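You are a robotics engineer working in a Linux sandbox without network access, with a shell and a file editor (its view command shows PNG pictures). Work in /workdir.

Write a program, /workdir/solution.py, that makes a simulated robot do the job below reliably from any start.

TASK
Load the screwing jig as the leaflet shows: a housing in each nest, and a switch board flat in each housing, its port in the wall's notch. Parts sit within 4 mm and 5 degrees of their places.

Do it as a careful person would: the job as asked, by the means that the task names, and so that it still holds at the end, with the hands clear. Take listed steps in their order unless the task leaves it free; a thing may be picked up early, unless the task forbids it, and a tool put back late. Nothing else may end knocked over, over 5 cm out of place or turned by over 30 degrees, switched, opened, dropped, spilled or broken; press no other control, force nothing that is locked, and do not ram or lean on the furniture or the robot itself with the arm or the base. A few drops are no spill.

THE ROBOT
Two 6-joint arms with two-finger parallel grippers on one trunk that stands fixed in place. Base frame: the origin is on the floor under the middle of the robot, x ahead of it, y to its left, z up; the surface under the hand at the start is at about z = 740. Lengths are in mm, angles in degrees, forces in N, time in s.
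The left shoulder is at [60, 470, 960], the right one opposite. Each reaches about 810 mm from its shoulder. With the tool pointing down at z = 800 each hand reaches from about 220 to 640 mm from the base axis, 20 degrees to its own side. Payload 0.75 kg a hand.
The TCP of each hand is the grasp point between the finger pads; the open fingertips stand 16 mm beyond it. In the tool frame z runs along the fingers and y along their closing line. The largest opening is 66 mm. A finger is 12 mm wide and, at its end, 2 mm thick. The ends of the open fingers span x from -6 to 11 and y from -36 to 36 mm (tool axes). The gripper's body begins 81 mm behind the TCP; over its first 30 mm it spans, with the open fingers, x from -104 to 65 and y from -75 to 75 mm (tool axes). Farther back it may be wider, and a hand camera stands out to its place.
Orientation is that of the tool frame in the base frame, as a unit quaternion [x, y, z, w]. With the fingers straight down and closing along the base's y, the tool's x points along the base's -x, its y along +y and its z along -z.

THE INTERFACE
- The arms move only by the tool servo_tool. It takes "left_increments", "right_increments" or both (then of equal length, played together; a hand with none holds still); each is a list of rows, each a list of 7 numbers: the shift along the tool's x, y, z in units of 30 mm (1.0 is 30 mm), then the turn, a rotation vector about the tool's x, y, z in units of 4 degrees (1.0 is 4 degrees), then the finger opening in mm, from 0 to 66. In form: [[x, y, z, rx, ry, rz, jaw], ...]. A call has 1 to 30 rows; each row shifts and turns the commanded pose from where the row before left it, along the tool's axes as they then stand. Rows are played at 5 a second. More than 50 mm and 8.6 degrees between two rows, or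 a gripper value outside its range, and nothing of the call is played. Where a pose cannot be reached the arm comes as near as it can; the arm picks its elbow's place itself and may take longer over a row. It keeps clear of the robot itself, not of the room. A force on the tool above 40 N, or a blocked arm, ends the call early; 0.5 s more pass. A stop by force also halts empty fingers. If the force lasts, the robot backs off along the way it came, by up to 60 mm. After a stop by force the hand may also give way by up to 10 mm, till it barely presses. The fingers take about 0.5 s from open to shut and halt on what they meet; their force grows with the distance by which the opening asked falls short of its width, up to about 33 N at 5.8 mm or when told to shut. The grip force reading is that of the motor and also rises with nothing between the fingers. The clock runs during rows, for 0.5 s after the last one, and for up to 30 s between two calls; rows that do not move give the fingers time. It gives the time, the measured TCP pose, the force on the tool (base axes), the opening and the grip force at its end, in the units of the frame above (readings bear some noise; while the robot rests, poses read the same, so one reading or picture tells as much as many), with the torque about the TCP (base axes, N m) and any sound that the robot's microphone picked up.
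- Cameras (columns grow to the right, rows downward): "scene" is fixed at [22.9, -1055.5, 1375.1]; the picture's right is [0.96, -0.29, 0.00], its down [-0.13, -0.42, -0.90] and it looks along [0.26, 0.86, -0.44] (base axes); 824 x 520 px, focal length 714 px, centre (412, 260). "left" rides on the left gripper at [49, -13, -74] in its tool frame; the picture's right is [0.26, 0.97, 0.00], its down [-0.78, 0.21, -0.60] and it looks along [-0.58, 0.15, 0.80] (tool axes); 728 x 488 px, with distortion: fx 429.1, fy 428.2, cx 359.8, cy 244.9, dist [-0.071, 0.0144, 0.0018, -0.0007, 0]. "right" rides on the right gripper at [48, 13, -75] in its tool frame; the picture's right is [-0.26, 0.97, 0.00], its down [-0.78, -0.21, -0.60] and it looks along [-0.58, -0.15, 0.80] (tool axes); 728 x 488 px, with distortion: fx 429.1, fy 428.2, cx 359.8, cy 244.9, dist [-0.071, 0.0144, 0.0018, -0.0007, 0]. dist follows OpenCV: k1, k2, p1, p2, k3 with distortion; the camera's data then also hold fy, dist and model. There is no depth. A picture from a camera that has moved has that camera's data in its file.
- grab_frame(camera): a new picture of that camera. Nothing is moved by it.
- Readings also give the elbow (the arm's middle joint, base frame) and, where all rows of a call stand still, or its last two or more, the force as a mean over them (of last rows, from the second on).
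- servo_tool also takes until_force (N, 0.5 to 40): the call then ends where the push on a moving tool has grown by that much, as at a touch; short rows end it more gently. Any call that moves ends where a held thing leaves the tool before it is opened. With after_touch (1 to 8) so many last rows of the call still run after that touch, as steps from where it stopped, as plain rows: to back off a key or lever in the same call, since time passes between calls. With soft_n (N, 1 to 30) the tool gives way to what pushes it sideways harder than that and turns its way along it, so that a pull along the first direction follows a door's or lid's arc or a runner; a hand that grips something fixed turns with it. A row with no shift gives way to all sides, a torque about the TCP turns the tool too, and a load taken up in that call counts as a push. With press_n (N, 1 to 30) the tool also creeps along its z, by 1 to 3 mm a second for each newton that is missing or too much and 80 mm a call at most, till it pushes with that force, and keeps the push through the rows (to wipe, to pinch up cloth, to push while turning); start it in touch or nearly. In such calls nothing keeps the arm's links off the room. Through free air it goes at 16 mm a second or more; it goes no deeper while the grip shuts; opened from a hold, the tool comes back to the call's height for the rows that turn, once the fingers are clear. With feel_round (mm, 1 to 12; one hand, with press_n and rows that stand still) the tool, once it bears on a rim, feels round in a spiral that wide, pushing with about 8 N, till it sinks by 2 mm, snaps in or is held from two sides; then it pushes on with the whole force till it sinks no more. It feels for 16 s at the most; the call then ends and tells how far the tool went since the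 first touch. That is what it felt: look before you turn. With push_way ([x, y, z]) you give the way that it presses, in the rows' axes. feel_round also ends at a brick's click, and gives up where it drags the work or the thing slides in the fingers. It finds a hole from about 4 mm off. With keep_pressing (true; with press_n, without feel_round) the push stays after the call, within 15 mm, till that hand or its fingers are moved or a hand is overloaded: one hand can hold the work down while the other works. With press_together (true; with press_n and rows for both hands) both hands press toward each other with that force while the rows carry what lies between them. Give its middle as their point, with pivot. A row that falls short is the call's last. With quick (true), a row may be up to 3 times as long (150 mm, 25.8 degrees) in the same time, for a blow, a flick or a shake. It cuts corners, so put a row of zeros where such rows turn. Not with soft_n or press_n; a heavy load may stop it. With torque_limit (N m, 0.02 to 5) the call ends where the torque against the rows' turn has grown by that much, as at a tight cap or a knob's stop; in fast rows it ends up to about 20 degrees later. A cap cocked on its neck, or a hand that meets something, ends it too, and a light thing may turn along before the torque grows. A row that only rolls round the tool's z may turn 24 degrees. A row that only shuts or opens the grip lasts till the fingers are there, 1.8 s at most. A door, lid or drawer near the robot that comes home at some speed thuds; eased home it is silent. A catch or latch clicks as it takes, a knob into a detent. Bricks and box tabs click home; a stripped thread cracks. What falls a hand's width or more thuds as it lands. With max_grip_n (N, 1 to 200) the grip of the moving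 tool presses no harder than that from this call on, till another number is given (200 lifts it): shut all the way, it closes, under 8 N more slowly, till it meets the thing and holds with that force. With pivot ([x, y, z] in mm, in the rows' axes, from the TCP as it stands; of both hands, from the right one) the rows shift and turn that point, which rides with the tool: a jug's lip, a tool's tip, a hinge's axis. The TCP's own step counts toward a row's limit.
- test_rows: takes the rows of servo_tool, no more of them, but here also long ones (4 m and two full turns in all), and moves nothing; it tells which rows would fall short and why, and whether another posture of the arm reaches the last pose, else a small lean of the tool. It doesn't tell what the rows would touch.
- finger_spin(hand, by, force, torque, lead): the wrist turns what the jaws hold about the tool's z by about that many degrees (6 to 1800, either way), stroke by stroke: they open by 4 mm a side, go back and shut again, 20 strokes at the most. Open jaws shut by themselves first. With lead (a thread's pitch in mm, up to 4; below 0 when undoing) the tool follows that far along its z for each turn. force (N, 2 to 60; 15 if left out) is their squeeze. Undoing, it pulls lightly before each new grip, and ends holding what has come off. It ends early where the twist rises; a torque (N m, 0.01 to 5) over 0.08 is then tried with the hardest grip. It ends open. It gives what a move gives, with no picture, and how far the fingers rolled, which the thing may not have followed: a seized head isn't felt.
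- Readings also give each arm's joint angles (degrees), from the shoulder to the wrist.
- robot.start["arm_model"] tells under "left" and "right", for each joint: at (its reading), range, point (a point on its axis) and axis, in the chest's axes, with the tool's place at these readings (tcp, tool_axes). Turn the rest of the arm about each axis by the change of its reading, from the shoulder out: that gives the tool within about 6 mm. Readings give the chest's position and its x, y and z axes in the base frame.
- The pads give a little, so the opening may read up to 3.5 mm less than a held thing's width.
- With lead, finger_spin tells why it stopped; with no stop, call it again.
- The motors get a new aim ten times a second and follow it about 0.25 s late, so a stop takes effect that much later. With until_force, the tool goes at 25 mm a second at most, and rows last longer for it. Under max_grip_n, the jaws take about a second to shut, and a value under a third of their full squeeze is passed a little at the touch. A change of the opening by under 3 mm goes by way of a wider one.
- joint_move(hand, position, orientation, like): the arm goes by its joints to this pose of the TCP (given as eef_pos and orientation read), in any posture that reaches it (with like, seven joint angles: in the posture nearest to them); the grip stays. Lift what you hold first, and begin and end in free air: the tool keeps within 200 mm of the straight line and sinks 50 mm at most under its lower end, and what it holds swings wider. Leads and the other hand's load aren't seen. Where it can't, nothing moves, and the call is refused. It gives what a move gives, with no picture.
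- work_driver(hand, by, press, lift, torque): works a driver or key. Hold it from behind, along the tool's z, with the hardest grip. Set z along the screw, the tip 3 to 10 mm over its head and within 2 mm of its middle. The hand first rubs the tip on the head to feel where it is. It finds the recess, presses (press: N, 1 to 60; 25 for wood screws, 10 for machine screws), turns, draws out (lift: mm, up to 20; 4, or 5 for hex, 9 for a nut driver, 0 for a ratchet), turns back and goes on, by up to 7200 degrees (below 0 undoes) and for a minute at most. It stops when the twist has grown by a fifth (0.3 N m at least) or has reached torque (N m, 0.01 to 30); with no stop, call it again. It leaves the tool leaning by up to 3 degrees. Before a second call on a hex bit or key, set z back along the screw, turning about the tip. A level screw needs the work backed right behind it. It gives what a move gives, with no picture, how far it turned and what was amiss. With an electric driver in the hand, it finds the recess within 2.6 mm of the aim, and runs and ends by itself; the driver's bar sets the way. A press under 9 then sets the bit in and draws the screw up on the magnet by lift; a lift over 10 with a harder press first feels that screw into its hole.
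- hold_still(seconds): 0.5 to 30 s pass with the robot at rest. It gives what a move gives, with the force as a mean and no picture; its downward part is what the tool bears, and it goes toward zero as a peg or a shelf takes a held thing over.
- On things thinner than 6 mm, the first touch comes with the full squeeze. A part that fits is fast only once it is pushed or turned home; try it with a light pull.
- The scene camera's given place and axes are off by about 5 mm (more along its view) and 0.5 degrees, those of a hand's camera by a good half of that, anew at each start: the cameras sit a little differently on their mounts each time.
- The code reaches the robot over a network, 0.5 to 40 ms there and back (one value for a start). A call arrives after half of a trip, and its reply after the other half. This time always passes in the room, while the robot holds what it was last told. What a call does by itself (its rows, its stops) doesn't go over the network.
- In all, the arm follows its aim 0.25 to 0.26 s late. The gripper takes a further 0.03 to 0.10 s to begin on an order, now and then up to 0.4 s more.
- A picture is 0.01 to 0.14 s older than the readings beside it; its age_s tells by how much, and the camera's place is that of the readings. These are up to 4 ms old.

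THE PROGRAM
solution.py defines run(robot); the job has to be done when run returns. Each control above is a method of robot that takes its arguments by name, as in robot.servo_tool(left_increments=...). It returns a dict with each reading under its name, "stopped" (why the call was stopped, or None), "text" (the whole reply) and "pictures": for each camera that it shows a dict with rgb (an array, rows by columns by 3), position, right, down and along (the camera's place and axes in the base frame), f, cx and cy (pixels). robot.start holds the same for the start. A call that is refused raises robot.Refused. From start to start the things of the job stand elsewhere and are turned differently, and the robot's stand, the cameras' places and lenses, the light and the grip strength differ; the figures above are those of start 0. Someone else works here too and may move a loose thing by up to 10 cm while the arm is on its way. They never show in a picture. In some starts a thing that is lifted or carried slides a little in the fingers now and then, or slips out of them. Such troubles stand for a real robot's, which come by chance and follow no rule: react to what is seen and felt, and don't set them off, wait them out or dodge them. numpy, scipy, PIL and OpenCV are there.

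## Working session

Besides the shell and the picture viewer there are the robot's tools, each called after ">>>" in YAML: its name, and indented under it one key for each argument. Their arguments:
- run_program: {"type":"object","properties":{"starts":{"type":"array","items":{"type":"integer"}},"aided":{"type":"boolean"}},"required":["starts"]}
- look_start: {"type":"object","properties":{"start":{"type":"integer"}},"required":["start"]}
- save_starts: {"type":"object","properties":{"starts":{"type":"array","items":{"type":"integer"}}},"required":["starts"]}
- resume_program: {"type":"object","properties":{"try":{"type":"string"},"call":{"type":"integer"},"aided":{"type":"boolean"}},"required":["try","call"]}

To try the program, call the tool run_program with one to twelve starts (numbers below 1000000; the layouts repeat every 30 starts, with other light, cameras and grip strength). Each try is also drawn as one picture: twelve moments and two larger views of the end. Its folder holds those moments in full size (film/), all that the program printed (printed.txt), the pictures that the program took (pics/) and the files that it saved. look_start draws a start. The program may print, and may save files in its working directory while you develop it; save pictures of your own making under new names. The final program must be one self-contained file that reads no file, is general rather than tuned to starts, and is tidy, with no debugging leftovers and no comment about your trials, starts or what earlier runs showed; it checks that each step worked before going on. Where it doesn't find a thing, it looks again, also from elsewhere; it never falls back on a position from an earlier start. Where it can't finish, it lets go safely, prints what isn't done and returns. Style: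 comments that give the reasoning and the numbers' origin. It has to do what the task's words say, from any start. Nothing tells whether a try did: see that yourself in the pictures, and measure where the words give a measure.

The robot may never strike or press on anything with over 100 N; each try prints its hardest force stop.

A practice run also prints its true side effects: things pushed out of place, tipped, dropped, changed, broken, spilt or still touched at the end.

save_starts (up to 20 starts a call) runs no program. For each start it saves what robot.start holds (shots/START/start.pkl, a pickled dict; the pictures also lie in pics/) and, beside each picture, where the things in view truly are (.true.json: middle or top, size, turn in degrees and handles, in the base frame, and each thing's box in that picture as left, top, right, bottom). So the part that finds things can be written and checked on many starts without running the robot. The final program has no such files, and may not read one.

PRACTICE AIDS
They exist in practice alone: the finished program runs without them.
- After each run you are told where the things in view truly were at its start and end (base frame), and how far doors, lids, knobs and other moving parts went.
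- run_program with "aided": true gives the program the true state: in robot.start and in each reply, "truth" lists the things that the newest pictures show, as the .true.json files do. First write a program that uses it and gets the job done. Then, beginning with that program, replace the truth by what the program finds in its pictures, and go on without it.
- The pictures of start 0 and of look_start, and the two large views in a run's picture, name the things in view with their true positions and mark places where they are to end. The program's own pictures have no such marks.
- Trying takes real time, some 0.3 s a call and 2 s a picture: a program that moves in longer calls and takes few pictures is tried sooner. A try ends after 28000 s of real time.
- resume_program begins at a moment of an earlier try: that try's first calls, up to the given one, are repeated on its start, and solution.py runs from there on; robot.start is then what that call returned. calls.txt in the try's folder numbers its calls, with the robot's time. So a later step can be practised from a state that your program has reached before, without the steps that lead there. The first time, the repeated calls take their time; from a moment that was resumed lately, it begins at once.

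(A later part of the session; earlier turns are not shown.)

```bash
cd /workdir; cat src/b_arm.py
```

```text
# -------------------------------------------------------------------------------------------------------- arms

class Setback(Exception):
    """A step didn't work; the job goes on from a new look."""


STRETCH = 590.0  # of the 606 from shoulder to wrist; the rest is left for corrections
TIP = np.array([3.7, 0.0, 16.0])  # the middle between the fingertips, in the tool frame


def hand_pose(x, y, z, yaw=0.0, lean=0.0):
    """The tool's pose with its fingertips at a point: camera looking along yaw, wrist leaning back by lean."""
    return pose(x, y, z, yaw, 180 - lean) @ pose(*-TIP)


def raised(T, by):
    return pose(z=by) @ T


class Arm:
    """One arm. Its pose is the reading, corrected by the tilt and height error that its camera last showed."""

    def __init__(self, robot, side):
        self.robot, self.side = robot, side
        model = robot.start["arm_model"][side]
        shoulder, elbow, wrist = np.array(model["point"])[[1, 3, 5]]
        self.shoulder = shoulder + robot.start["chest position"]
        self.upper, self.fore, self.hand = norm(np.diff([shoulder, elbow, wrist, model["tcp"]], axis=0), axis=1)
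        self.askew, self.sunk = np.eye(3), 0.0
        self.note(robot.start)
        self.jaw = self.opening
        self.taken = None            # the part that it holds, with the poses at which part and tool stood before
        self.aim = self.read.copy()  # the commanded pose, in whose axes the rows of the next call are given
        if tilt(self.aim) > 176:     # a hand that all but points down has only sagged from there
            self.aim[:3, :3] = hand_pose(0, 0, 0, 90 * np.round(heading(self.aim) / 90))[:3, :3]
        self.slack = np.zeros(3)     # where the command of each big joint stands within its play, from -1 to 1
        picture = robot.start["pictures"][side]
        camera = pose(*picture["position"])
        camera[:3, :3] = Rotation.from_matrix(np.c_[picture["right"], picture["down"], picture["along"]]).as_matrix()
        self.mount = self.given_mount = inv(self.read) @ camera
        self.mount_share = 0.0
        self.calibrate(picture)

    def note(self, reply):
        self.read = pose(*reply[self.side + "_eef_pos"])
        self.read[:3, :3] = Rotation.from_quat(reply[self.side + "_orientation"]).as_matrix()
        self.opening = reply[self.side + "_gripper_width"]
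        self.borne = reply[self.side + "_force"][2]  # friction alone reads as up to 8 N

    @property
    def pose(self):
        T = raised(self.read, -self.sunk)
        T[:3, :3] = self.askew @ T[:3, :3]
        return T

    def reading_for(self, T):
        T = raised(T, self.sunk)
        T[..., :3, :3] = self.askew.T @ T[..., :3, :3]
        return T

    def level(self, T, height):
        """Correct the pose by a thing seen at T that is known to stand level at this height.

        Gives the change, to be applied to whatever else was seen in that picture.
        """
        before = self.pose
        turn = Rotation.align_vectors([(0, 0, 1)], [T[:3, 2]])[0].as_matrix()
        self.askew = turn @ self.askew
        self.sunk += (before[:3, 3] + turn @ (T[:3, 3] - before[:3, 3]))[2] - height
        return self.pose @ inv(before)

    # --- camera

    def calibrate(self, picture):
        """The camera sits a few millimetres off its given place; the fingers in its picture show where.

        A finger's bevel runs beside its outline and fits fairly well too, so several distances are tried.
        """
        shot, fingers = Shot(picture, self.given_mount), finger_model(self.opening)
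        for shift in (-9, -4.5, 0, 4.5, 9):
            fit = Fit(pose(*self.given_mount[:3, 2] * shift))
            for _ in range(2):
                fit = shot.track(fingers, fit.pose, doubt=(3, 3, 4, 0.2, 0.2, 0.2))
            if fit.share > self.mount_share:
                self.mount, self.mount_share = inv(fit.pose) @ self.given_mount, fit.share

    def shoot(self):
        picture = self.robot.grab_frame(camera=self.side)["pictures"][self.side]
        if self.mount_share < 0.9 and self.opening > 64:
            self.calibrate(picture)
        tool = self.pose
        shot = Shot(picture, tool @ self.mount)
        for side in (-1, 1):
            shot.hide(apply(tool, np.vstack([finger_section(z, self.opening, side) for z in range(16, -65, -8)])))
        return shot

    # --- reach

    def wrist(self, T):
        """The wrist's centre as seen from the shoulder, for a reading or a stack of them."""
        return T[..., :3, 3] - self.hand * T[..., :3, 2] - self.shoulder

    def bearings(self, T):
        """The waist's angle, and the hand's turn against it (the last joint, which ends at 175 degrees)."""
        wrist = self.wrist(T)
        waist = np.degrees(np.arctan2(wrist[..., 1], wrist[..., 0]))
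        return waist, wrap(heading(T) - waist)

    def strain(self, T):
        """A cost for working at these poses: zero in mid-range, infinite out of reach."""
        T = self.reading_for(T)
        stretch = norm(self.wrist(T), axis=-1)
        able = (stretch < STRETCH) & (stretch > 150) & (np.abs(self.bearings(T)[1]) < 165)
        return np.where(able, np.maximum(stretch - STRETCH + 35, 0) / 8, np.inf)

    def within_reach(self, T):
        """The reading, drawn level toward the shoulder where the arm would be fully stretched."""
        wrist = self.wrist(T)
        most = np.sqrt((STRETCH + 8) ** 2 - wrist[2] ** 2)
        return pose(*wrist[:2] * min(0, most / norm(wrist[:2]) - 1)) @ T

    def between(self, A, B, step=25.0, turn=6.0):
        """Poses on the straight way from A to B, turning the way round that the last joint allows."""
        swing = np.sum(self.bearings(B)) - np.sum(self.bearings(A))
        rest = Rotation.from_matrix(A[:3, :3].T @ (pose(yaw=-swing) @ B)[:3, :3]).as_rotvec(degrees=True)
        count = int(max(norm(B[:3, 3] - A[:3, 3]) / step, (abs(swing) + norm(rest)) / turn)) + 1
        share = np.arange(1, count + 1)[:, None] / count
        way = np.tile(np.eye(4), (count, 1, 1))
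        way[:, :3, :3] = (Rotation.from_rotvec(share * (0, 0, swing), degrees=True) * Rotation.from_matrix(A[:3, :3])
                          * Rotation.from_rotvec(share * rest, degrees=True)).as_matrix()
        way[:, :3, 3] = A[:3, 3] + share * (B[:3, 3] - A[:3, 3])
        return way

    # --- motion

    def big_joints(self, T):
        """The angles of waist, shoulder and elbow at a reading; the last two count upward."""
        x, y, z = wrist = self.wrist(T)
        far, a, b = norm(wrist), self.upper, self.fore
        above, below = np.arccos(np.clip([(a * a + far * far - b * b) / (2 * a * far),
                                          (b * b + far * far - a * a) / (2 * b * far)], -1, 1))
        return np.degrees([np.arctan2(y, x), np.arcsin(z / far) + above, -above - below])

    def command_for(self, T, slack):
        """The command that holds the tool at a reading, given where each big joint stands within its play.

        The shoulder sags in step with the reach, and friction lets each joint's command run ahead before the joint
        follows. The angles were read off by moving the arm to and fro at short, middle and long reach.
        """
        reach = norm(self.wrist(T)[:2])
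        lag = slack * (0.25, 0.2 + 0.0011 * reach, 0.3) + (0, 0.0026 * reach, 0)
        angles = self.big_joints(T)
        real, told = (pose(*self.shoulder, waist, -shoulder) @ pose(self.upper, pitch=-elbow)
                      for waist, shoulder, elbow in (angles, angles + lag))
        return told @ inv(real) @ T

    def play(self, aims, **options):
        """Command these poses, one a row. A call that is stopped is a setback."""
        for first in range(0, len(aims), 30):
            way = [self.aim, *aims[first:first + 30]]
            rows = [[*(untwist(inv(a) @ b) / (30, 30, 30, 4, 4, 4)).tolist(), float(min(self.jaw, 66))]
                    for a, b in zip(way, way[1:])]
            reply = self.robot.servo_tool(**{self.side + "_increments": rows}, **options)
            self.note(reply)
            self.aim = way[-1].copy()
            if reply["stopped"]:
                self.aim, self.slack = self.read.copy(), np.array([0, -1.0, 0])
                raise Setback(f"the {self.side} arm was stopped ({reply['stopped']})")

    def move(self, *goals, step=25.0, turn=6.0, **options):
        """Go through these poses in straight lines, from where the tool is, allowing for sag and play.

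        A joint that has less than 0.15 degrees to go gets only a part of its play taken up, so that the noise of the
        readings doesn't jerk it about.
        """
        way = [self.read]
        for goal in goals:
            way += map(self.within_reach, self.between(way[-1], self.within_reach(self.reading_for(goal)), step, turn))
        now = self.command_for(self.read, self.slack)
        self.aim[:3, 3] = now[:3, 3]
        commands = []
        for A, B in zip(way, way[1:]):
            slack = np.clip(self.slack + (self.big_joints(B) - self.big_joints(A)) * 2 / 0.15, -1, 1)
            if np.abs(slack - self.slack).max() > 0.5:
                commands.append(self.command_for(A, slack))
            commands.append(self.command_for(B, slack))
            self.slack = slack
        commands = np.array(commands)
        commands[:, :3, :3] = self.aim[:3, :3] @ now[:3, :3].T @ commands[:, :3, :3]  # the wrist's own sag stays
        self.play(commands, **options)

    def settle(self, goal, level=1.2, upright=2.5, tries=5):
        """Correct until the tool is that near the goal, level and upright; gives whether it got there.

        The joints move in jerks of a millimetre or two, so it may take a few goes. A force from below, or
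        corrections that keep adding up in one direction, mean that something is in the way.
        """
        added = np.zeros(3)
        for _ in range(tries):
            self.move(goal, step=8, turn=3)
            lack = goal[:3, 3] - self.pose[:3, 3]
            if norm(lack[:2]) < level and abs(lack[2]) < upright and norm(untwist(inv(goal) @ self.pose)[3:]) < 1.2:
                return True
            added += lack
            if self.borne > 11 or norm(added) > 9:
                break
        return False

    def withdraw(self, height, step=12.0):
        """Rise, if need be. Where a finger still touches what was let go, the robot stops once, as if it were lost."""
        goal = raised(self.pose, height)
        try:
            if height > 5:
                self.move(goal, step=step)
        except Setback:
            self.move(goal, step=step)

    def sway(self, shifts):
        """Swing the fingertips through these small level shifts by the wrist alone, which leaves their height be."""
        centre = self.wrist(self.aim) + self.shoulder
        turns = np.degrees(np.cross(self.aim[:3, 2], shifts) / (self.hand + TIP[2]))
        self.play([pose(*centre) @ twist(np.r_[0, 0, 0, turn]) @ pose(*-centre) @ self.aim for turn in turns])

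    def grip(self, opening, **options):
        self.jaw = opening
        self.play([self.aim] * 2, **options)
```

```bash
cd /workdir; sed -n 1,330p src/c_job.py
```

```text
# --------------------------------------------------------------------------------------------------- obstacles

STAND = Model(spacing=100.0, grain=10.0)  # the bench that the arms are mounted on, as it shows in the pictures
STAND.bulk(box(0, 195, -780, 780, 0, 92))


class Thing:
    def __init__(self, model, T):
        self.model, self.pose = model, T


class Relief:
    """The height of the bench and of the things on it, in cells of 4 mm, with each thing widened by a margin."""

    CELL, CORNER = 4.0, np.array([0.0, -800.0])

    def __init__(self, things, margin):
        heights = np.full((250, 400), TABLE, np.float32)
        for thing in [Thing(STAND, pose(z=TABLE)), *things]:
            for corners, planes in thing.model.bulks:
                corners, planes = apply(thing.pose, corners), planes @ inv(thing.pose)
                mask = np.zeros(heights.shape, np.uint8)
                cv2.fillConvexPoly(mask, cv2.convexHull(self.cells(corners)[:, ::-1].astype(np.int32)), 1)
                cells = np.nonzero(mask)
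                roof = planes[planes[:, 2] > 0.3]
                top = (-(np.transpose(cells) * self.CELL + self.CORNER) @ roof[:, :2].T - roof[:, 3]) / roof[:, 2]
                heights[cells] = np.maximum(heights[cells], top.min(1, initial=corners[:, 2].max()))
        size = 2 * round(margin / self.CELL) + 1
        self.heights = cv2.dilate(heights, cv2.getStructuringElement(cv2.MORPH_ELLIPSE, (size, size)))

    def cells(self, points):
        return np.clip(np.round((points[..., :2] - self.CORNER) / self.CELL), 0, (249, 399)).astype(int)

    def headroom(self, T, points):
        """How far the points stay above everything, for a pose or for each of a stack of poses."""
        points = apply(T, points)
        cells = self.cells(points)
        return (points[..., 2] - self.heights[cells[..., 0], cells[..., 1]]).min(-1)


def hand_points(opening, spare=0):
    """Points under the gripper: the fingers but for so much of their ends, the body as described, the camera."""
    fingers = [finger_section(z, opening, side) for z in (16, 6, -4, -20, -40, -60) for side in (-1, 1)
               if z <= 16 - spare]
    body = [(x, y, -81) for x in np.linspace(-104, 65, 9) for y in np.linspace(-75, 75, 8)]
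    return np.vstack([*fingers, body, box(35, 70, -30, 30, -62, -62)])


# ------------------------------------------------------------------------------------------------------- parts

@dataclass(eq=False)
class Kind:
    """What differs between the handling of housings and of boards."""
    name: str
    model: Model
    seat: np.ndarray       # its place, from a nest
    underside: np.ndarray  # points that have to stay clear when it is carried
    heights: tuple         # above the bench, at which it is searched for
    spacing: float         # the least distance between two of them
    width: float           # where it is gripped
    opening: float         # of the fingers that come down on it
    hovers: tuple          # the heights from which the hand looks on its way down
    aside: tuple           # the shift along the tool's x and y that keeps it in view from the upper height
    grips: np.ndarray      # the tool's poses on the part
    costs: np.ndarray      # how much each of them is to be avoided


def housing_kind():
    """Gripped across the handle, behind the notch, with the fingertips as low as the handle's underside.

    A lean about the closing line adds reach. The camera looks toward the drum or, turned about, away from it.
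    """
    choices = list(itertools.product((-65, -56, -78), (0, 180), (0, 10, 20, 30, -10, -20)))
    underside = np.vstack([ring(0, 0, 0, 33, 16), ring(0, 0, 0, 18, 8), ring(0, 0, 30, 39, 4),
                           [(x, y, 26) for x in np.linspace(-128, -40, 9) for y in (-20, 0, 20)]])
    return Kind("housing", HOUSING, pose(), underside, heights=(3,), spacing=55, width=41.3, opening=60,
                hovers=(80, 25), aside=(0, 0),
                grips=np.array([hand_pose(x, 0, 26, yaw, lean) for x, yaw, lean in choices]),
                costs=np.array([abs(x + 65) / 4 + yaw / 60 + abs(lean) / 10 for x, yaw, lean in choices]))


def board_kind():
    """Gripped by the wide socket, as the bay leaves no room for fingers at the board's edges.

    The camera looks on from the port's side, and so sees both the board and the bay. The fingertips' lower corners
    are 1.3 mm above the board, and beside the socket if they lean. Fingers that come down a little askew turn the
    board into line as they shut.
    """
    choices = list(itertools.product((0, 12, -12), (0, 6, 12, 18, 26, -8, -16)))
    grips = [hand_pose(-5.6, 11.5 + np.clip(lean / 6, -1, 2.3), 1.3 + 5 * abs(np.sin(np.radians(lean))), 90 + yaw, lean)
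             for yaw, lean in choices]
    return Kind("board", BOARD, pose(-53.36, -1.0, 33.9), box(-14, 14, -19, 16, -4, -4), heights=(10, 45),
                spacing=27, width=9.5, opening=16, hovers=(50, 12), aside=(18, 10), grips=np.array(grips),
                costs=np.array([abs(yaw) + abs(lean) / 8 for yaw, lean in choices]))


HOUSINGS, BOARDS = housing_kind(), board_kind()


def wiggle():
    """Level shifts, in a part's axes, that sweep it over its place: to and fro along x, half as often along y.

    The wrist's friction swallows about 4 mm of the 7, so the part itself moves by about 3 mm to each side.
    """
    row = np.arange(1, 31)
    swell = 7 * np.minimum(1, np.minimum(row / 7.5, (30 - row) / 10))
    return np.c_[swell * np.sin(2 * np.pi * row / 7), 0.6 * swell * np.sin(2 * np.pi * row / 15), 0 * row]


# --------------------------------------------------------------------------------------------------------- job

class Job:
    def __init__(self, robot):
        self.left, self.right = Arm(robot, "left"), Arm(robot, "right")
        self.jig = self.leaflet = None
        self.loose = {HOUSINGS: [], BOARDS: []}          # the parts that aren't in their places
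        self.placed = {HOUSINGS: set(), BOARDS: set()}   # the nests in which one was seen to sit properly
        self.costs = {kind: kind.costs.copy() for kind in self.loose}  # a grip that has failed gets dearer

    def place(self, kind, k):
        return self.jig.pose @ NESTS[k] @ kind.seat

    def housings(self):
        return self.loose[HOUSINGS] + [Thing(HOUSING, self.place(HOUSINGS, k)) for k in self.placed[HOUSINGS]]

    def relief(self, margin, but=None):
        things = self.jig, self.leaflet, *self.housings(), *self.loose[BOARDS]
        return Relief([thing for thing in things if thing and thing is not but], margin)

    def all_found(self, kind):
        return len(self.loose[kind]) + len(self.placed[kind]) >= len(NESTS)

    # --- looking

    def candidates(self, shot, model, centre, radius, yaws, count=2, others=()):
        """The well-fitting poses of a part near centre, best first. False fits agree by half at the most."""
        fits = [shot.track(model, T, others=others) for T in shot.scan(model, centre, radius, yaws, count)]
        good = [f for f in fits if f.share > 0.6 and f.count > 90 and tilt(f.pose) < 40
                and abs(f.pose[2, 3] - centre[2]) < 35]
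        return sorted(good, key=lambda f: -f.share)

    def refind(self, shot, model, T, radius, others=()):
        """The fit of a thing that should be within radius of T, or None.

        From close by, the scan's view from above is crude, so a grid of guesses is tried after it.
        """
        around = (T @ pose(*np.multiply(cell, 1.5 * model.grain))
                  for cell in sorted(itertools.product(range(-3, 4), range(-2, 3)), key=norm)[1:])
        scanned = shot.scan(model, T[:3, 3], radius, heading(T) + np.arange(-8, 9, 4), 2)
        best = Fit(T, share=0.52)
        for start in itertools.chain([T], scanned, around):
            fit = shot.track(model, start, others=others)
            if fit.count > 90 and fit.share > best.share and apart(fit.pose, T) < 1.5 * radius:
                best = fit
            if best.share > 0.72:
                break
        return best if best.count else None

    def tiles(self, shot, height, near=(490, 0), radius=(300, 700)):
        """The centres of the squares of 200 mm, within radius of near, that the picture shows something of."""
        ticks = [middle + 200 * np.arange(n) - 100 * (n - 1)
                 for middle, n in zip(near, np.ceil(np.broadcast_to(radius, 2) / 100))]
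        for x, y in itertools.product(*ticks):
            centre = np.array([x, y, TABLE + height])
            if shot.shows(centre + box(-70, 70, -70, 70, 0, 0)).any() or shot.shows([centre]).any():
                if norm(centre - shot.camera[:3, 3]) < 650:  # farther off, the edges merge
                    yield centre

    def level_by(self, arm, shot, T, height):
        """Level the arm and its picture by a thing seen at T; gives the thing's pose as corrected."""
        change = arm.level(T, height)
        shot.camera = change @ shot.camera
        return change @ T

    def see_jig(self, arm, shot):
        """Find the jig, or find it again, and level the arm by it."""
        others = [(HOUSING, housing.pose) for housing in self.housings()]
        if self.jig:
            fit = self.refind(shot, JIG, self.jig.pose, 40, others)
        else:
            # One nest further on, two thirds of the jig still fit; so the best fit is taken, and only a good one.
            fits = [f for centre in self.tiles(shot, PLATE)
                    for f in self.candidates(shot, JIG, centre, 110, np.arange(-180, 180, 4), 2, others)]
            fit = max((f for f in fits if f.share > 0.72 and f.count > 500), key=lambda f: f.share, default=None)
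        if fit is None or fit.spread[3:].max() > 0.5 or tilt(fit.pose) > 12:
            return False
        self.jig = Thing(JIG, self.level_by(arm, shot, fit.pose, TABLE + PLATE))
        return True

    def see_nested(self, arm, shot, k, others=()):
        """From close above a housing in its nest little of the jig shows, so the housing stands in for it."""
        fit = self.refind(shot, HOUSING, self.place(HOUSINGS, k), 30, others)
        if fit is None or fit.spread[3:].max() > 0.7 or tilt(fit.pose) > 8:
            return False
        self.jig.pose = self.level_by(arm, shot, fit.pose, TABLE + PLATE) @ inv(NESTS[k])
        return True

    def see_leaflet(self, shot):
        fits = [f for centre in self.tiles(shot, 0)
                for f in self.candidates(shot, LEAFLET, centre, 110, np.arange(-60, 61, 4), 1) if tilt(f.pose) < 15]
        if fits:
            self.leaflet = Thing(LEAFLET, max(fits, key=lambda f: f.share).pose)

    def note_parts(self, kind, poses):
        """Bring the list of loose parts up to date with the poses that a picture shows; gives those parts."""
        seen, taken = [], [self.place(kind, k) for k in self.placed[kind]]
        for T in poses:
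            if all(norm((T - other)[:3, 3]) > kind.spacing for other in taken):
                unseen = [part for part in self.loose[kind] if part not in seen]
                part = min(unseen, key=lambda part: apart(part.pose, T), default=None)
                if part is None or apart(part.pose, T) > kind.spacing:
                    part = Thing(kind.model, T)
                    self.loose[kind].append(part)
                part.pose = T
                seen.append(part)
                taken.append(T)
        return seen

    def look(self, arm, kind, *area):
        """Take a picture and find the jig and the parts of a kind in it; gives it, with the loose parts it shows."""
        shot = arm.shoot()
        levelled = self.see_jig(arm, shot)
        others = [(HOUSING, housing.pose) for housing in self.housings() if kind is BOARDS and levelled]
        fits = [f for height in kind.heights for centre in self.tiles(shot, height, *area)
                for f in self.candidates(shot, kind.model, centre, 110, np.arange(0, 360, 6), 5, others)]
        again = {part: shot.track(kind.model, part.pose, others=others) for part in self.loose[kind]}
        fits += [f for f in again.values() if f.share > 0.7]
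        # A drum alone fits at any turn, so enough of the handle has to show.
        fits = [f for f in fits if f.count > 140 and (kind is BOARDS or f.spread[5] < 0.5)]
        poses = [f.pose for f in sorted(fits, key=lambda f: -f.share * f.count ** 0.5)]
        if kind is HOUSINGS and poses and not levelled and tilt(poses[0]) < 8 and not self.on_jig(poses[0]):
            change = self.level_by(arm, shot, poses[0], TABLE) @ inv(poses[0])
            poses = [change @ T for T in poses]
        seen = self.note_parts(kind, poses)
        for part, fit in again.items():
            if part not in seen and fit.count > 280 and len(self.loose[kind]) + len(self.placed[kind]) > len(NESTS):
                self.loose[kind].remove(part)  # its spot is in full view, and it has turned up elsewhere
        return shot, seen

    def on_jig(self, T):
        return self.jig and (np.abs((inv(self.jig.pose) @ T)[:2, 3]) < (125, 170)).all()

    def see_held(self, arm, shot, part, held):
        """Measure anew how a part sits in the hand, as it may have slid or turned between the fingers."""
        size, best = part.model.grain, Fit(arm.pose @ held)
        slides = sorted(itertools.product((0, -1, 1), (0, 1, -1), (0, -1, 1, -2, 2, -3, 3)), key=norm)
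        for along, down, turn in slides:
            slide = pose(2 * size * along, 0, 10 + 1.5 * size * down, pitch=12 * turn / size ** 0.5) @ pose(z=-10)
            fit = shot.track(part.model, arm.pose @ slide @ held, doubt=(6, 6, 6, 8, 8, 4))
            if fit.count > 90 and fit.share > best.share:
                best = fit
            if best.share > 0.78:
                break
        part.pose = best.pose
        if best.share < 0.55:
            raise Setback("the part can't be made out in the hand")
        return inv(arm.pose) @ best.pose

    def check(self, kind, k, shot):
        """Note whether the part sits in its place, from a picture in which its place has just been measured.

        A housing has 1.5 mm of play in its nest and a board 1 mm in its bay. One that has come to rest on a post,
        a rib or the wall is at least 3 mm higher at that end.
        """
        self.placed[kind].discard(k)
        place = self.place(kind, k)
        fit = self.refind(shot, kind.model, place, 5 * kind.model.grain)
        if fit is None:
            return
        off = inv(place) @ fit.pose
        rise = (apply(off, kind.underside) - kind.underside)[:, 2].max()
        if -5 < rise < (2.5 if kind is HOUSINGS else 1.5) and norm(off[:2, 3]) < 3.5 and abs(heading(off)) < 4:
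            self.placed[kind].add(k)
            self.loose[kind] = [p for p in self.loose[kind] if norm((p.pose - place)[:3, 3]) > kind.spacing]
        else:
            self.note_parts(kind, [fit.pose])

    # --- searching

    def survey(self, kind):
        """Look the bench over from 270 mm up, above the leaflet's top, until everything is found."""
        views = [(self.right, 260, -130, 10), (self.left, 260, 180, 0), (self.right, 370, -60, 10),
                 (self.left, 390, 220, 0), (self.right, 240, -10, 25), (self.left, 240, 330, 0),
                 (self.right, 300, -280, 0), (self.left, 470, 300, 0), (self.right, 430, -200, 0),
                 (self.left, 300, 90, -30), (self.right, 300, -200, 80), (self.left, 300, 350, -80),
                 (self.right, 300, -520, 80), (self.right, 300, -250, -80)]
        for arm, x, y, yaw in views:
            if kind is BOARDS and arm is self.left:
                continue
            self.park(self.other(arm), near=(x, y))
            arm.withdraw(TABLE + 200 - arm.pose[2, 3])
            arm.jaw = 66
            arm.move(hand_pose(x, y, TABLE + 270, yaw))
            shot, _ = self.look(arm, kind)
            if not self.leaflet:
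                self.see_leaflet(shot)
            if self.jig and self.leaflet and self.all_found(kind):
                return

    def seek(self, arm, kind, where):
        """Look round a spot from all sides for the parts that are missing, and then over the whole bench."""
        facing = np.degrees(np.arctan2(*(where - arm.shoulder[:2])[::-1])) / 2
        for back, aside, yaw in ((70, 0, 0), (80, 0, 80), (80, 0, -80), (150, 0, 0), (0, 70, 0), (0, -70, 0),
                                 (80, 0, 150), (80, 0, -150)):
            x, y, z = apply(pose(*where, TABLE, facing + yaw), (-back, aside, 180))
            view = hand_pose(max(x, 230), y, z, facing + yaw)
            if abs(arm.bearings(view)[1]) < 165:
                self.visit(arm, view, 66)
                self.look(arm, kind, where, 200)
                if self.all_found(kind):
                    return
        self.survey(kind)

    # --- getting about

    def other(self, arm):
        return self.left if arm is self.right else self.right

    def park(self, arm, near=None):
        """Take an arm to its own side, unless it is well away from where the other is needed."""
        rest = hand_pose(300, arm.shoulder[1] * 0.9, TABLE + 230)
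        if apart(arm.pose, rest) > 50 and (near is None or norm(arm.pose[:2, 3] - near) < 330):
            arm.withdraw(TABLE + 130 - arm.pose[2, 3])
            self.travel(arm, rest, arm.jaw, margin=35)

    def visit(self, arm, view, opening, margin=20, room=12):
        """Take the empty hand to a pose, or to as far above it as it takes to keep clear of things."""
        lift = max(0, room - self.relief(margin).headroom(view, hand_points(opening)))
```

```bash
cd /workdir; sed -n 330,660p src/c_job.py
```

```text
        lift = max(0, room - self.relief(margin).headroom(view, hand_points(opening)))
        self.travel(arm, raised(view, lift), opening, margin, room)

    def travel(self, arm, goal, opening, margin, room=20, load=None, underside=None):
        """Go to a pose over whatever is in the way, but no higher than need be: what slips shouldn't fall far.

        The straight way is weighed against detours over the open middle of the bench, with the turn made on either
        leg. The hand climbs to each obstacle at 45 degrees and stays up between obstacles.
        """
        start, points = arm.pose, hand_points(max(opening, arm.opening))
        if load:
            points = np.r_[points, apply(inv(start) @ load.pose, underside)]
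        relief = self.relief(margin, but=load)
        routes = [[start, goal]]
        for share, x, turned in itertools.product((0, 0.5, 1), (300, 360, 420), (start, goal)):
            via = turned.copy()
            via[:3, 3] = start[:3, 3] + share * (goal - start)[:3, 3]
            via[0, 3] = x
            if np.isfinite(arm.strain(via)):
                routes.append([start, via, goal])
        options = []
        for route in routes:
            way = np.vstack([[start], *(arm.between(a, b, 10, 4) for a, b in zip(route, route[1:]))])
            gone = np.r_[0, np.cumsum(norm(np.diff(way[:, :2, 3], axis=0), axis=1))]
            need = way[:, 2, 3] + room - relief.headroom(way, points)
            need[[0, -1]] = np.maximum(need[[0, -1]], way[[0, -1], 2, 3])
            need = (need - np.abs(gone - gone[:, None])).max(1)
            way[:, 2, 3] = np.minimum(np.maximum.accumulate(need), np.maximum.accumulate(need[::-1])[::-1])
            options.append((gone[-1] + 5 * way[:, 2, 3].max(), way))
        way = min(options, key=lambda option: option[0])[1]
        if not load:
            way = np.r_[way[:-1:2], way[-1:]]
        if opening > arm.opening + 5:
            arm.withdraw(way[0, 2, 3] - start[2, 3])  # the fingers open only once they are clear
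        arm.jaw = opening
        arm.move(*way, goal, step=15 if load else 28, turn=8.2)

    def let_go(self, arm):
        """Leave the hand open and clear of the bench. What it still holds is first put back where it was taken."""
        if arm.jaw == 0 and arm.opening > 3:
            part, part.pose, tool = arm.taken
            try:
                if apart(arm.pose, tool) > 15:
                    top = max(arm.pose[2, 3] + 15, tool[2, 3] + 15, TABLE + 125)
                    arm.move(*(raised(T, top - T[2, 3]) for T in (arm.pose, tool)), step=15)
                arm.move(raised(tool, 20), step=10)
                arm.move(tool, step=4)
            except Setback:
                pass
        if arm.jaw == 0:
            arm.grip(arm.opening + 8)
        arm.withdraw(TABLE + 125 - arm.pose[2, 3])

    # --- planning

    def grip_costs(self, arm, kind, relief, T):
        """The cost of each grip on a part that stands at T (or at each of a stack of poses)."""
        tools = T[..., None, :, :] @ kind.grips
        clear = relief.headroom(tools, hand_points(kind.opening, spare=0 if kind is HOUSINGS else 20)) > 1
        strain = np.maximum(arm.strain(tools), arm.strain(raised(tools, 30)))
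        return np.where(clear, self.costs[kind] + strain, np.inf)

    def plan(self, kind, part, k):
        """Which arm takes the part with which of the grips and, unless it goes to its place, where it is set down.

        Only the right arm reaches all nests. A housing that it can't bring there is first set down within its reach.
        """
        relief, tools = self.relief(4, but=part), self.place(kind, k) @ kind.grips
        facing = np.abs(wrap(heading(tools @ inv(kind.grips[0])) - heading(self.jig.pose))) < 90
        roomy = self.relief(12, but=part).headroom(tools, hand_points(kind.opening, spare=40)) > 8
        at_place = np.where(facing & roomy, self.right.strain(raised(tools, 15)), np.inf)
        direct = self.grip_costs(self.right, kind, relief, part.pose) + at_place
        if np.isfinite(direct).any():
            return self.right, direct.argmin(), None
        if kind is BOARDS:
            raise Setback("no grip reaches the board")
        spots = np.array([pose(x, y, TABLE, yaw) for x in range(250, 471, 20) for y in range(-100, 221, 16)
                          for yaw in range(0, 360, 20)])
        wide = self.relief(16, but=part)
        spots = spots[wide.headroom(spots, kind.underside) > -0.5]
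        onward = (self.grip_costs(self.right, kind, wide, spots) + at_place).min(1)
        spots, onward = spots[np.isfinite(onward)], onward[np.isfinite(onward)]
        roomy = self.relief(32, but=part).headroom(spots, kind.underside) > -0.5
        onward += (np.abs(wrap(heading(spots) - heading(part.pose))) / 60 + 2 * ~roomy
                   + norm(spots[:, :2, 3] - part.pose[:2, 3], axis=1) / 100)
        options = []
        for arm in (self.left, self.right):
            cost = self.grip_costs(arm, kind, relief, part.pose) + self.grip_costs(arm, kind, wide, spots)
            cost += onward[:, None]
            if np.isfinite(cost).any():
                spot, grip = np.unravel_index(cost.argmin(), cost.shape)
                options.append((cost.min(), (arm, grip, spots[spot])))
        if not options:
            raise Setback("no grip reaches the housing")
        return min(options, key=lambda option: option[0])[1]

    # --- the steps with one part

    def see_place(self, arm, kind, k, shot):
        return self.see_jig(arm, shot) if kind is HOUSINGS else self.see_nested(arm, shot, k)

    def sight_place(self, arm, kind, k, grip):
        """The empty hand first goes where it will have to be: a part in the hand hides much of its place."""
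        for hover in (70, 20) if kind is HOUSINGS else (45,):
            self.visit(arm, raised(self.place(kind, k) @ grip, hover), kind.opening, *(20, 12) if hover > 20 else (4, 6))
            if not self.see_place(arm, kind, k, arm.shoot()) and hover > 20:
                self.overview(k)
                raise Setback("its place wasn't where it had been seen")
        return self.place(kind, k)

    def sight_spot(self, arm, part, grip, spot):
        """Make sure, from right above it, that the spot for setting a housing down is free."""
        self.visit(arm, raised(spot @ grip, 110), HOUSINGS.opening)
        self.look(arm, HOUSINGS, spot[:2, 3], 200)
        relief = self.relief(8, but=part)
        if relief.headroom(spot, HOUSINGS.underside) < -0.5 or relief.headroom(spot @ grip, hand_points(60)) < 1:
            raise Setback("the spot for setting it down isn't free")
        return spot

    def missed(self, arm, kind, part):
        """Look for a part that is no longer where it was seen."""
        if part in self.loose[kind]:
            self.loose[kind].remove(part)
        if not self.all_found(kind):
            arm.withdraw(TABLE + 125 - arm.pose[2, 3])
            self.seek(arm, kind, part.pose[:2, 3])
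        return Setback("it is no longer where it was seen")

    def pick(self, arm, kind, part, choice):
        """Come down on the part in three looks and grip it; gives the part's pose in the hand."""
        grip, (high, low), room = kind.grips[choice], kind.hovers, (kind.opening - kind.width) / 2
        self.visit(arm, raised(part.pose @ grip @ pose(*kind.aside), high), kind.opening)
        if part not in self.look(arm, kind, part.pose[:2, 3], 100)[1]:
            raise self.missed(arm, kind, part)
        if np.isinf(self.grip_costs(arm, kind, self.relief(0, but=part), part.pose)[choice]):
            raise Setback("it lies so that another grip is needed")
        if norm(untwist(inv(arm.pose) @ raised(part.pose @ grip, high))[[0, 1, 5]]) > 12:
            self.travel(arm, raised(part.pose @ grip, high / 2 + low / 2), kind.opening, margin=4, room=6)
        for hover in (low, 0, 0, 0):
            if arm.pose[2, 3] - (part.pose @ grip)[2, 3] > 0.7 * low > hover:
                arm.settle(raised(part.pose @ grip, 0.6 * low), level=room / 2.5)  # in line while still above it
            arm.settle(raised(part.pose @ grip, hover), level=room / (1.5 if hover else 2.5),
                       upright=2.5 if hover else 1.2 + room / 8)
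            fit = self.refind(arm.shoot(), kind.model, part.pose, 4 * kind.model.grain)
            if fit is None:
                raise self.missed(arm, kind, part)
            part.pose = fit.pose
            off = np.abs((inv(part.pose @ grip) @ arm.pose)[:3, 3])
            if not hover and (off < (room * 0.7, room * 0.6, 1 + room / 3)).all():
                break
            if arm.borne > 11:
                raise Setback("the fingers didn't get down beside it")
        if kind is BOARDS:
            # Fingers that shut on the socket's top 2 mm flick the board away, so their tips are set down on it.
            for depth in (1.6, 2.6, 3.6):
                arm.move(raised(part.pose @ grip, -depth), step=1.5)
                if (inv(arm.pose) @ part.pose @ grip)[2, 3] < 0:
                    break
        arm.taken, held = (part, part.pose, arm.pose), inv(arm.pose) @ part.pose
        arm.grip(0)
        if not kind.width - 4 < arm.opening < kind.width + 2.5:  # the pads give by up to 3.5 mm
            raise Setback("the fingers didn't shut on it properly")
        arm.move(raised(arm.pose, 10), step=5)
        return self.see_held(arm, arm.shoot(), part, held)

    def carry(self, arm, kind, part, held, goal):
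        """Bring a held part to a pose, and measure there how it now sits in the hand."""
        part.pose = arm.pose @ held
        try:
            self.travel(arm, goal @ inv(held), 0, margin=16, room=11, load=part, underside=kind.underside)
        finally:
            part.pose = arm.pose @ held
        return self.see_held(arm, arm.shoot(), part, held)

    def tool_for(self, arm, part, held, goal):
        """The tool's pose that puts the held part at goal, if the hand can still take it after the part slid."""
        tool = goal @ inv(held)
        headroom = self.relief(0, but=part).headroom(tool, hand_points(arm.opening, spare=30))
        if headroom < 0 or norm(arm.wrist(arm.reading_for(tool))) > STRETCH + 8:
            raise Setback("it has slid too far in the fingers")
        return tool

    def set_housing(self, arm, housing, held, goal):
        """Lower the housing from just above the nest's posts; their chamfers take it in from 4 mm off."""
        for _ in range(3):
            arm.settle(self.tool_for(arm, housing, held, raised(goal, 16)))
            held = self.see_held(arm, arm.shoot(), housing, held)
            if apart(housing.pose, goal) < 2 and tilt(housing.pose) < 2.5:
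                break
        tool = self.tool_for(arm, housing, held, raised(goal, -2))
        arm.move(tool, step=4)
        if arm.pose[2, 3] - tool[2, 3] > 4 and self.on_jig(goal):
            arm.sway(wiggle() @ goal[:3, :3].T)
        housing.pose = arm.pose @ held
        arm.grip(HOUSINGS.opening)
        arm.withdraw(70)

    def set_board(self, arm, board, held, k):
        """Land the board over the bay and work it in under a light push.

        The bay leaves half a millimetre to each side, which is less than the arm's smallest jerk. Once the gripped
        end is down between the ribs, these guide the port into its notch, even if that end is still tipped up.
        """
        def measure():
            nonlocal held
            shot = arm.shoot()
            held = self.see_held(arm, shot, board, held)
            self.see_nested(arm, shot, k, [(BOARD, board.pose)])
            board.pose = arm.pose @ held
            return inv(self.place(BOARDS, k)) @ board.pose

        def tool(height):
            return self.tool_for(arm, board, held, raised(self.place(BOARDS, k), height))

        measure()
        for _ in range(4):
            for _ in range(3):
                arm.settle(tool(7.5), level=0.9, upright=1.5)  # the port still clears the wall, which is 4 mm high
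                if norm(measure()[:2, 3]) < 1.3:
                    break
            arm.move(tool(-0.8), step=2)
            arm.sway(wiggle() @ self.jig.pose[:3, :3].T)
            off = measure()
            if apply(off, [(-13, 14, 0), (13, 14, 0)])[:, 2].max() < 1.5 and off[1, 3] > -1.8:
                break
            arm.move(raised(arm.pose, 9), step=3)
        else:
            raise Setback("it doesn't go into the bay")
        arm.grip(14)  # no wider, as the rear rib is close behind the finger
        arm.withdraw(16, step=3)

    def shift(self, kind, k):
        """Bring one part to its place in nest k, or at least a step nearer."""
        if not self.loose[kind]:
            self.seek(self.right, kind, apply(self.jig.pose, (0, 0 if kind is HOUSINGS else -200, 0))[:2])
        if not self.loose[kind]:
            raise Setback("none is to be found")
        # What lies on or over the jig goes first, as it may be in the way.
        part = min(self.loose[kind], key=lambda part: apart(part.pose, self.jig.pose))
        arm, choice, spot = self.plan(kind, part, k)
        grip = kind.grips[choice]
        self.costs[kind][choice] += 1.5
        self.park(self.other(arm))
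        goal = self.sight_place(arm, kind, k, grip) if spot is None else self.sight_spot(arm, part, grip, spot)
        sighted = arm.askew, arm.sunk, self.jig.pose
        held = self.pick(arm, kind, part, choice)
        arm.askew, arm.sunk, self.jig.pose = sighted  # the arm's errors change from place to place
        held = self.carry(arm, kind, part, held, raised(goal, 24 if kind is HOUSINGS else 20))
        if kind is HOUSINGS:
            self.set_housing(arm, part, held, goal)
        else:
            self.set_board(arm, part, held, k)
        self.costs[kind] = kind.costs.copy()
        if spot is None:
            shot = arm.shoot()
            if self.see_place(arm, kind, k, shot):
                self.check(kind, k, shot)
            else:
                self.overview(k)

    def overview(self, k):
        """Check a nest from above: the jig, the housing in it and the board in that."""
        arm = self.right
        for hover, yaw in ((60, 0), (110, 0), (80, 60)):
            views = [self.place(HOUSINGS, k) @ hand_pose(-70, 0, 26 + hover, yaw, lean) for lean in (0, 10, 20)]
            self.visit(arm, min(views, key=arm.strain), 66)
            shot = arm.shoot()
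            if self.see_jig(arm, shot):
                self.check(HOUSINGS, k, shot)
                if k not in self.placed[HOUSINGS]:
                    self.placed[BOARDS].discard(k)
                elif self.see_nested(arm, shot, k):
                    self.check(BOARDS, k, shot)
                return

    # --- the whole

    def load(self, kind, k):
        for _ in range(10):
            if k in self.placed[kind]:
                return
            try:
                self.shift(kind, k)
            except Setback as setback:
                print(f"Nest {k + 1}, {kind.name}: {setback}.")
                for arm in (self.left, self.right):
                    self.let_go(arm)
                if any(apart(part.pose, self.place(kind, k)) < 10 for part in self.loose[kind]):
                    self.overview(k)

    def work(self):
        self.survey(HOUSINGS)
        if not self.jig:
            raise Setback("the jig is not to be found")
        nests = range(len(NESTS))
        for _ in range(3):
            for k in nests:
                self.load(HOUSINGS, k)
            for k in sorted(self.placed[HOUSINGS]):
                self.load(BOARDS, k)
            for k in reversed(nests):
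                self.overview(k)
            if len(self.placed[BOARDS]) == len(NESTS):
                return


def run(robot):
    job = Job(robot)
    try:
        job.work()
    except (Setback, robot.Refused) as trouble:
        print(f"Stopping: {trouble}.")
    for step, arm in itertools.product((job.let_go, job.park), (job.left, job.right)):
        try:
            step(arm)
        except (Setback, robot.Refused) as trouble:
            print(f"On withdrawing: {trouble}.")
    missing = [f"{kind.name} in nest {k + 1}" for kind in (HOUSINGS, BOARDS) for k in range(len(NESTS))
               if k not in job.placed[kind]]
    print("Not done (nests counted from the right): " + ", ".join(missing) if missing else "The jig is loaded.")
```

```bash
cd /workdir; cat dev/debug.py dev/build.sh dev/sum.sh dev/tr.py dev/t7.py dev/t8.py dev/show.py; nproc; ls runs | tail -30
```

```text
# ---- dev only
import pickle as _pk, time as _tm, functools as _ft
np.set_printoptions(suppress=True, linewidth=220, precision=1)
_S = dict(n=0, call=0, shots=[], depth=0)
_NAME = {id(HOUSING): 'H', id(JIG): 'J', id(BOARD): 'B', id(LEAFLET): 'L'}
def _u(T): return np.r_[T[:3, 3], Rotation.from_matrix(T[:3, :3]).as_euler('ZYX', degrees=True)]
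def _t(T): return np.r_[T[:3, 3], Rotation.from_matrix((T @ pose(pitch=180))[:3, :3]).as_euler('ZYX', degrees=True)]
def _f(v):
    if isinstance(v, np.ndarray): return str(_u(v) if v[2, 2] > 0 else _t(v)) if v.shape == (4, 4) else '' if v.size > 6 else str(v)
    if isinstance(v, Arm): return v.side
    if isinstance(v, Kind): return v.name
    if isinstance(v, Thing): return _NAME.get(id(v.model), '?') + _f(v.pose)
    if isinstance(v, Fit): return 'fit%s n%d %.2f sd%s' % (_f(v.pose), v.count, v.share, np.array2string(v.spread, precision=2) if v.spread is not None else '')
    if isinstance(v, (list, tuple)): return '(' + ', '.join(map(_f, v)) + ')'
    if isinstance(v, Shot): return 'shot%d' % v.n
    if isinstance(v, Setback): return str(v)
    if isinstance(v, float): return '%.2f' % v
    return '' if isinstance(v, (Model, Relief)) else str(v)
def _trace(cls, name, pre=True):
    if not hasattr(cls, name): return
    fn = getattr(cls, name)
    @_ft.wraps(fn)
    def w(self, *a, **k):
        ind = ' ' * _S['depth']
        if pre: print(ind + '>', name, *map(_f, a))
        _S['depth'] += 1
        try: r = fn(self, *a, **k)
        except Setback as e: print(ind + '!!', name, e); raise
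        finally: _S['depth'] -= 1
        if r is not None or not pre: print(ind + '<', name, _f(r))
        return r
    setattr(cls, name, w)
class _Rob:
    def __init__(s, r): s.r = r; s.start = r.start; s.Refused = r.Refused
    def servo_tool(s, **k):
        r = s.r.servo_tool(**k); _S['call'] += 1; _S['last'] = r; return r
    def grab_frame(s, **k):
        r = s.r.grab_frame(**k); _S['call'] += 1; _S['pic'] = r; return r
    def __getattr__(s, n): return getattr(s.r, n)
_play = Arm.play
def _p(self, aims, **k):
    try: _play(self, aims, **k)
    finally:
        r = _S['last']; g = _S.pop('goal', None)
        print(' ' * _S['depth'] + '. c%d t%.0f %s%d' % (_S['call'], r['time'], self.side[0], len(aims)), _t(self.pose), *(() if g is None else ('err', (self.pose - g)[:3, 3])), 'r%d' % norm(self.wrist(self.read)), 'F', r[self.side + '_force'], 'w', self.opening, (r['stopped'] or '')[:90], r.get('sound') or '')
Arm.play = _p
_move = Arm.move
def _m_(self, *g, **k):
    _S['goal'] = g[-1]; return _move(self, *g, **k)
Arm.move = _m_
_shoot = Arm.shoot
def _sh(self):
    s = _shoot(self); _S['n'] += 1; s.n = _S['n']; pic = _S['pic']['pictures'][self.side]
    s.rec = dict(n=s.n, call=_S['call'], side=self.side, pic={k: v for k, v in pic.items() if k != 'rgb'}, tool=self.pose, read=self.read.copy(), mount=self.mount, opening=self.opening, fits=[], truth=_S['pic'].get('truth'))
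    cv2.imwrite('s%03d.png' % s.n, pic['rgb'][..., ::-1]); _S['shots'].append(s.rec)
    print(' ' * _S['depth'] + '# shot', s.n, 'c%d' % _S['call'], self.side, 'askew', Rotation.from_matrix(self.askew).as_rotvec(degrees=True), 'sunk %.1f' % self.sunk)
    return s
Arm.shoot = _sh
_track = Shot.track
def _tr(self, model, start, *a, **k):
    f = _track(self, model, start, *a, **k)
    if hasattr(self, 'rec') and id(model) in _NAME:
        self.rec['fits'].append((_NAME[id(model)], inv(self.camera) @ f.pose, f.count, f.share, inv(self.camera) @ start))
        if f.share > .45: print(' ' * _S['depth'] + '  ~', _NAME[id(model)], _f(f))
    return f
Shot.track = _tr
for _n in [n for n, v in vars(Job).items() if callable(v) and n not in 'place housings relief all_found candidates refind tiles on_jig grip_costs __init__ level_by other clear_of_things tool_for see_place park let_go note_parts visit'.split()]:
    if not getattr(getattr(Job, _n), 'quiet', 0): _trace(Job, _n, not _n.startswith('see'))
_check = Job.check
def _c_(self, kind, k, shot):
    P = self.place(kind, k); f = self.refind(shot, kind.model, P, 5 * kind.model.grain); _check(self, kind, k, shot)
    print('CHECK', kind.name, k, k in self.placed[kind], f and (np.array2string(untwist(inv(P) @ f.pose)), round(float(f.share), 2)))
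Job.check = _c_
_run = run
def run(robot):
    import sys, io, traceback
    out = sys.stdout; sys.stdout = buf = io.StringIO()
    try: (experiment if 'experiment' in globals() else _run)(_Rob(robot))
    except Exception: print(traceback.format_exc())
    finally:
        sys.stdout = out; open('log.txt', 'w').write(buf.getvalue()); _pk.dump(_S['shots'], open('shots.pkl', 'wb'))
        L = buf.getvalue().splitlines(); print('\n'.join([l[:150] for l in L if l.lstrip().startswith('!!')][-6:] + [l[:200] for l in L[-1:]]))
#!/bin/sh
# build.sh final | dev [experiment file]
cd /workdir
if [ "$1" = final ]; then cat src/*.py > solution.py; else cat src/*.py dev/debug.py $2 > solution.py; fi
python3 -c "exec(open('solution.py').read())"
#!/bin/sh
# sum.sh run : setbacks and failed checks per start
for r in /workdir/runs/$1*; do echo "== $(basename $r) $(grep -c '^ *\. c' $r/log.txt) moves, $(grep -c '# shot' $r/log.txt) shots: $(tail -1 $r/log.txt | cut -c1-120)"; grep '^Nest\|CHECK.*False\|^Stopp\|^On with\|Traceback\|> seek' $r/log.txt | cut -c1-130; done
from lib import *
def load(run,n):
    run=glob.glob(f'/workdir/runs/{run}*')[0]; r={r['n']:r for r in pickle.load(open(run+'/shots.pkl','rb'))}[n]
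    rgb=cv2.imread(run+'/s%03d.png'%n)[...,::-1]; sh=Shot({**r['pic'],'rgb':rgb},r['tool']@r['mount'])
    for sd in (-1,1): sh.hide(apply(r['tool'],np.vstack([finger_section(z,r['opening'],sd) for z in range(16,-65,-8)])))
    return sh,r,rgb
def u(T): return np.r_[T[:3, 3], Rotation.from_matrix(T[:3, :3]).as_euler('ZYX', degrees=True)]
M=dict(H=HOUSING,J=JIG,B=BOARD,L=LEAFLET)
if __name__=='__main__':
    O=[]
    for n in sys.argv[2:]:
        sh,r,rgb=load(sys.argv[1],int(n))
        for k,T,c,s,S in r['fits'][:8]: print(n,k,u(sh.camera@S),'->',u(sh.camera@T),c,round(s,2))
        k,T,c,s,S=r['fits'][0]; O+=[paint(sh,[(M[k],sh.camera@S)],base=rgb),paint(sh,[(M[k],sh.camera@T)],base=rgb)]
    sheet(O,2)
# refind robustness on recorded shots
from tr import *
import random
random.seed(1); rng=np.random.default_rng(0); J=Job.__new__(Job); cases=[]
for run in sorted(glob.glob('/workdir/runs/02[01]*')):
    for r in pickle.load(open(run+'/shots.pkl','rb')):
        for k in 'HBJ':
            f=[f for f in r['fits'] if f[0]==k and f[3]>.6 and f[2]>140 and norm(f[1][:3,3])<260 and norm((f[1]-f[4])[:3,3])<15]
            if f: cases.append((run[14:],r['n'],k,max(f,key=lambda f:f[3])))
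for k,sd,rad in (('H',8,30),('B',2.2,6),('J',9,40)):
    C=random.sample([c for c in cases if c[2]==k],int(sys.argv[1])); ok=0; t=time.time(); far=[]
    for run,n,_,f in C:
        sh,r,_=load(run,n); T=sh.camera@f[1]
        S=T@pose(*rng.normal(0,1,6)*(sd,sd,sd/3,2,1.5,1.5)); g=J.refind(sh,M[k],S,rad)
        e=g and untwist(inv(T)@g.pose)
        if g and norm(e[:3])<3: ok+=1
        else: print(k,run,n,'was %.2f'%f[3],untwist(inv(T)@S)[:3].round(0),g and (e.round(1),round(g.share,2),g.count))
        if len(far)<25:
            a=rng.uniform(0,7); d=rng.uniform(45,90); S=T@pose(d*np.cos(a),d*np.sin(a),0,rng.uniform(-20,20)); g=J.refind(sh,M[k],S,rad)
            far.append(g and (round(float(g.share),2),int(norm((g.pose-T)[:3,3]))))
    print(k,ok,len(C),'%.2fs'%((time.time()-t)/len(C)),[x for x in far if x])
from tr import *
J=Job.__new__(Job)
for n in (45,65,49,53):
    sh,r,_=load('022_start52',n); H=[f for f in r['fits'] if f[0]=='H']; S=sh.camera@H[-1][4]
    print(n,'prior',u(S)); 
    for f in H[:-1]: print('   cand',u(sh.camera@f[4]),'->',u(sh.camera@f[1]),f[2],round(f[3],2))
    g=J.refind(sh,HOUSING,S,30); print('  refind',g and (u(g.pose),g.share,g.count,g.spread))
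# show.py run ncol [-c size] [-r] shots...   overlays of the fits
from lib import *
run=glob.glob(f'/workdir/runs/{sys.argv[1]}*')[0]; nc=int(sys.argv[2]); a=sys.argv[3:]; crop=None; raw=False
if a[0]=='-c': crop=int(a[1]); a=a[2:]
if a[0]=='-r': raw=True; a=a[1:]
R={r['n']:r for r in pickle.load(open(run+'/shots.pkl','rb'))}; M=dict(H=HOUSING,J=JIG,B=BOARD,L=LEAFLET); O=[]
for n in map(int,a):
    r=R[n]; rgb=cv2.imread(run+'/s%03d.png'%n)[...,::-1]; sh=Shot({**r['pic'],'rgb':rgb},np.eye(4)); keep=sh.image.copy()
    for sd in (-1,1): sh.hide(apply(inv(r['mount']),np.vstack([finger_section(z,r['opening'],sd) for z in range(16,-65,-8)])))
    it=[(M[k],T) for k,T,c,s,_ in r['fits'] if s>.45 and not raw]
    im=paint(sh,it,crop=crop,base=rgb); cv2.putText(im,str(n),(5,20),0,.7,(255,255,255),2); O.append(im)
sheet(O,nc)
2
020_start30
020_start31
020_start32
020_start33
020_start43
020_start58
021_start34
021_start36
021_start37
021_start38
021_start39
021_start40
021_start41
021_start42
021_start44
021_start45
021_start46
021_start47
022_start39
022_start48
022_start49
022_start50
022_start51
022_start52
022_start53
022_start54
022_start55
022_start56
022_start57
022_start59
```

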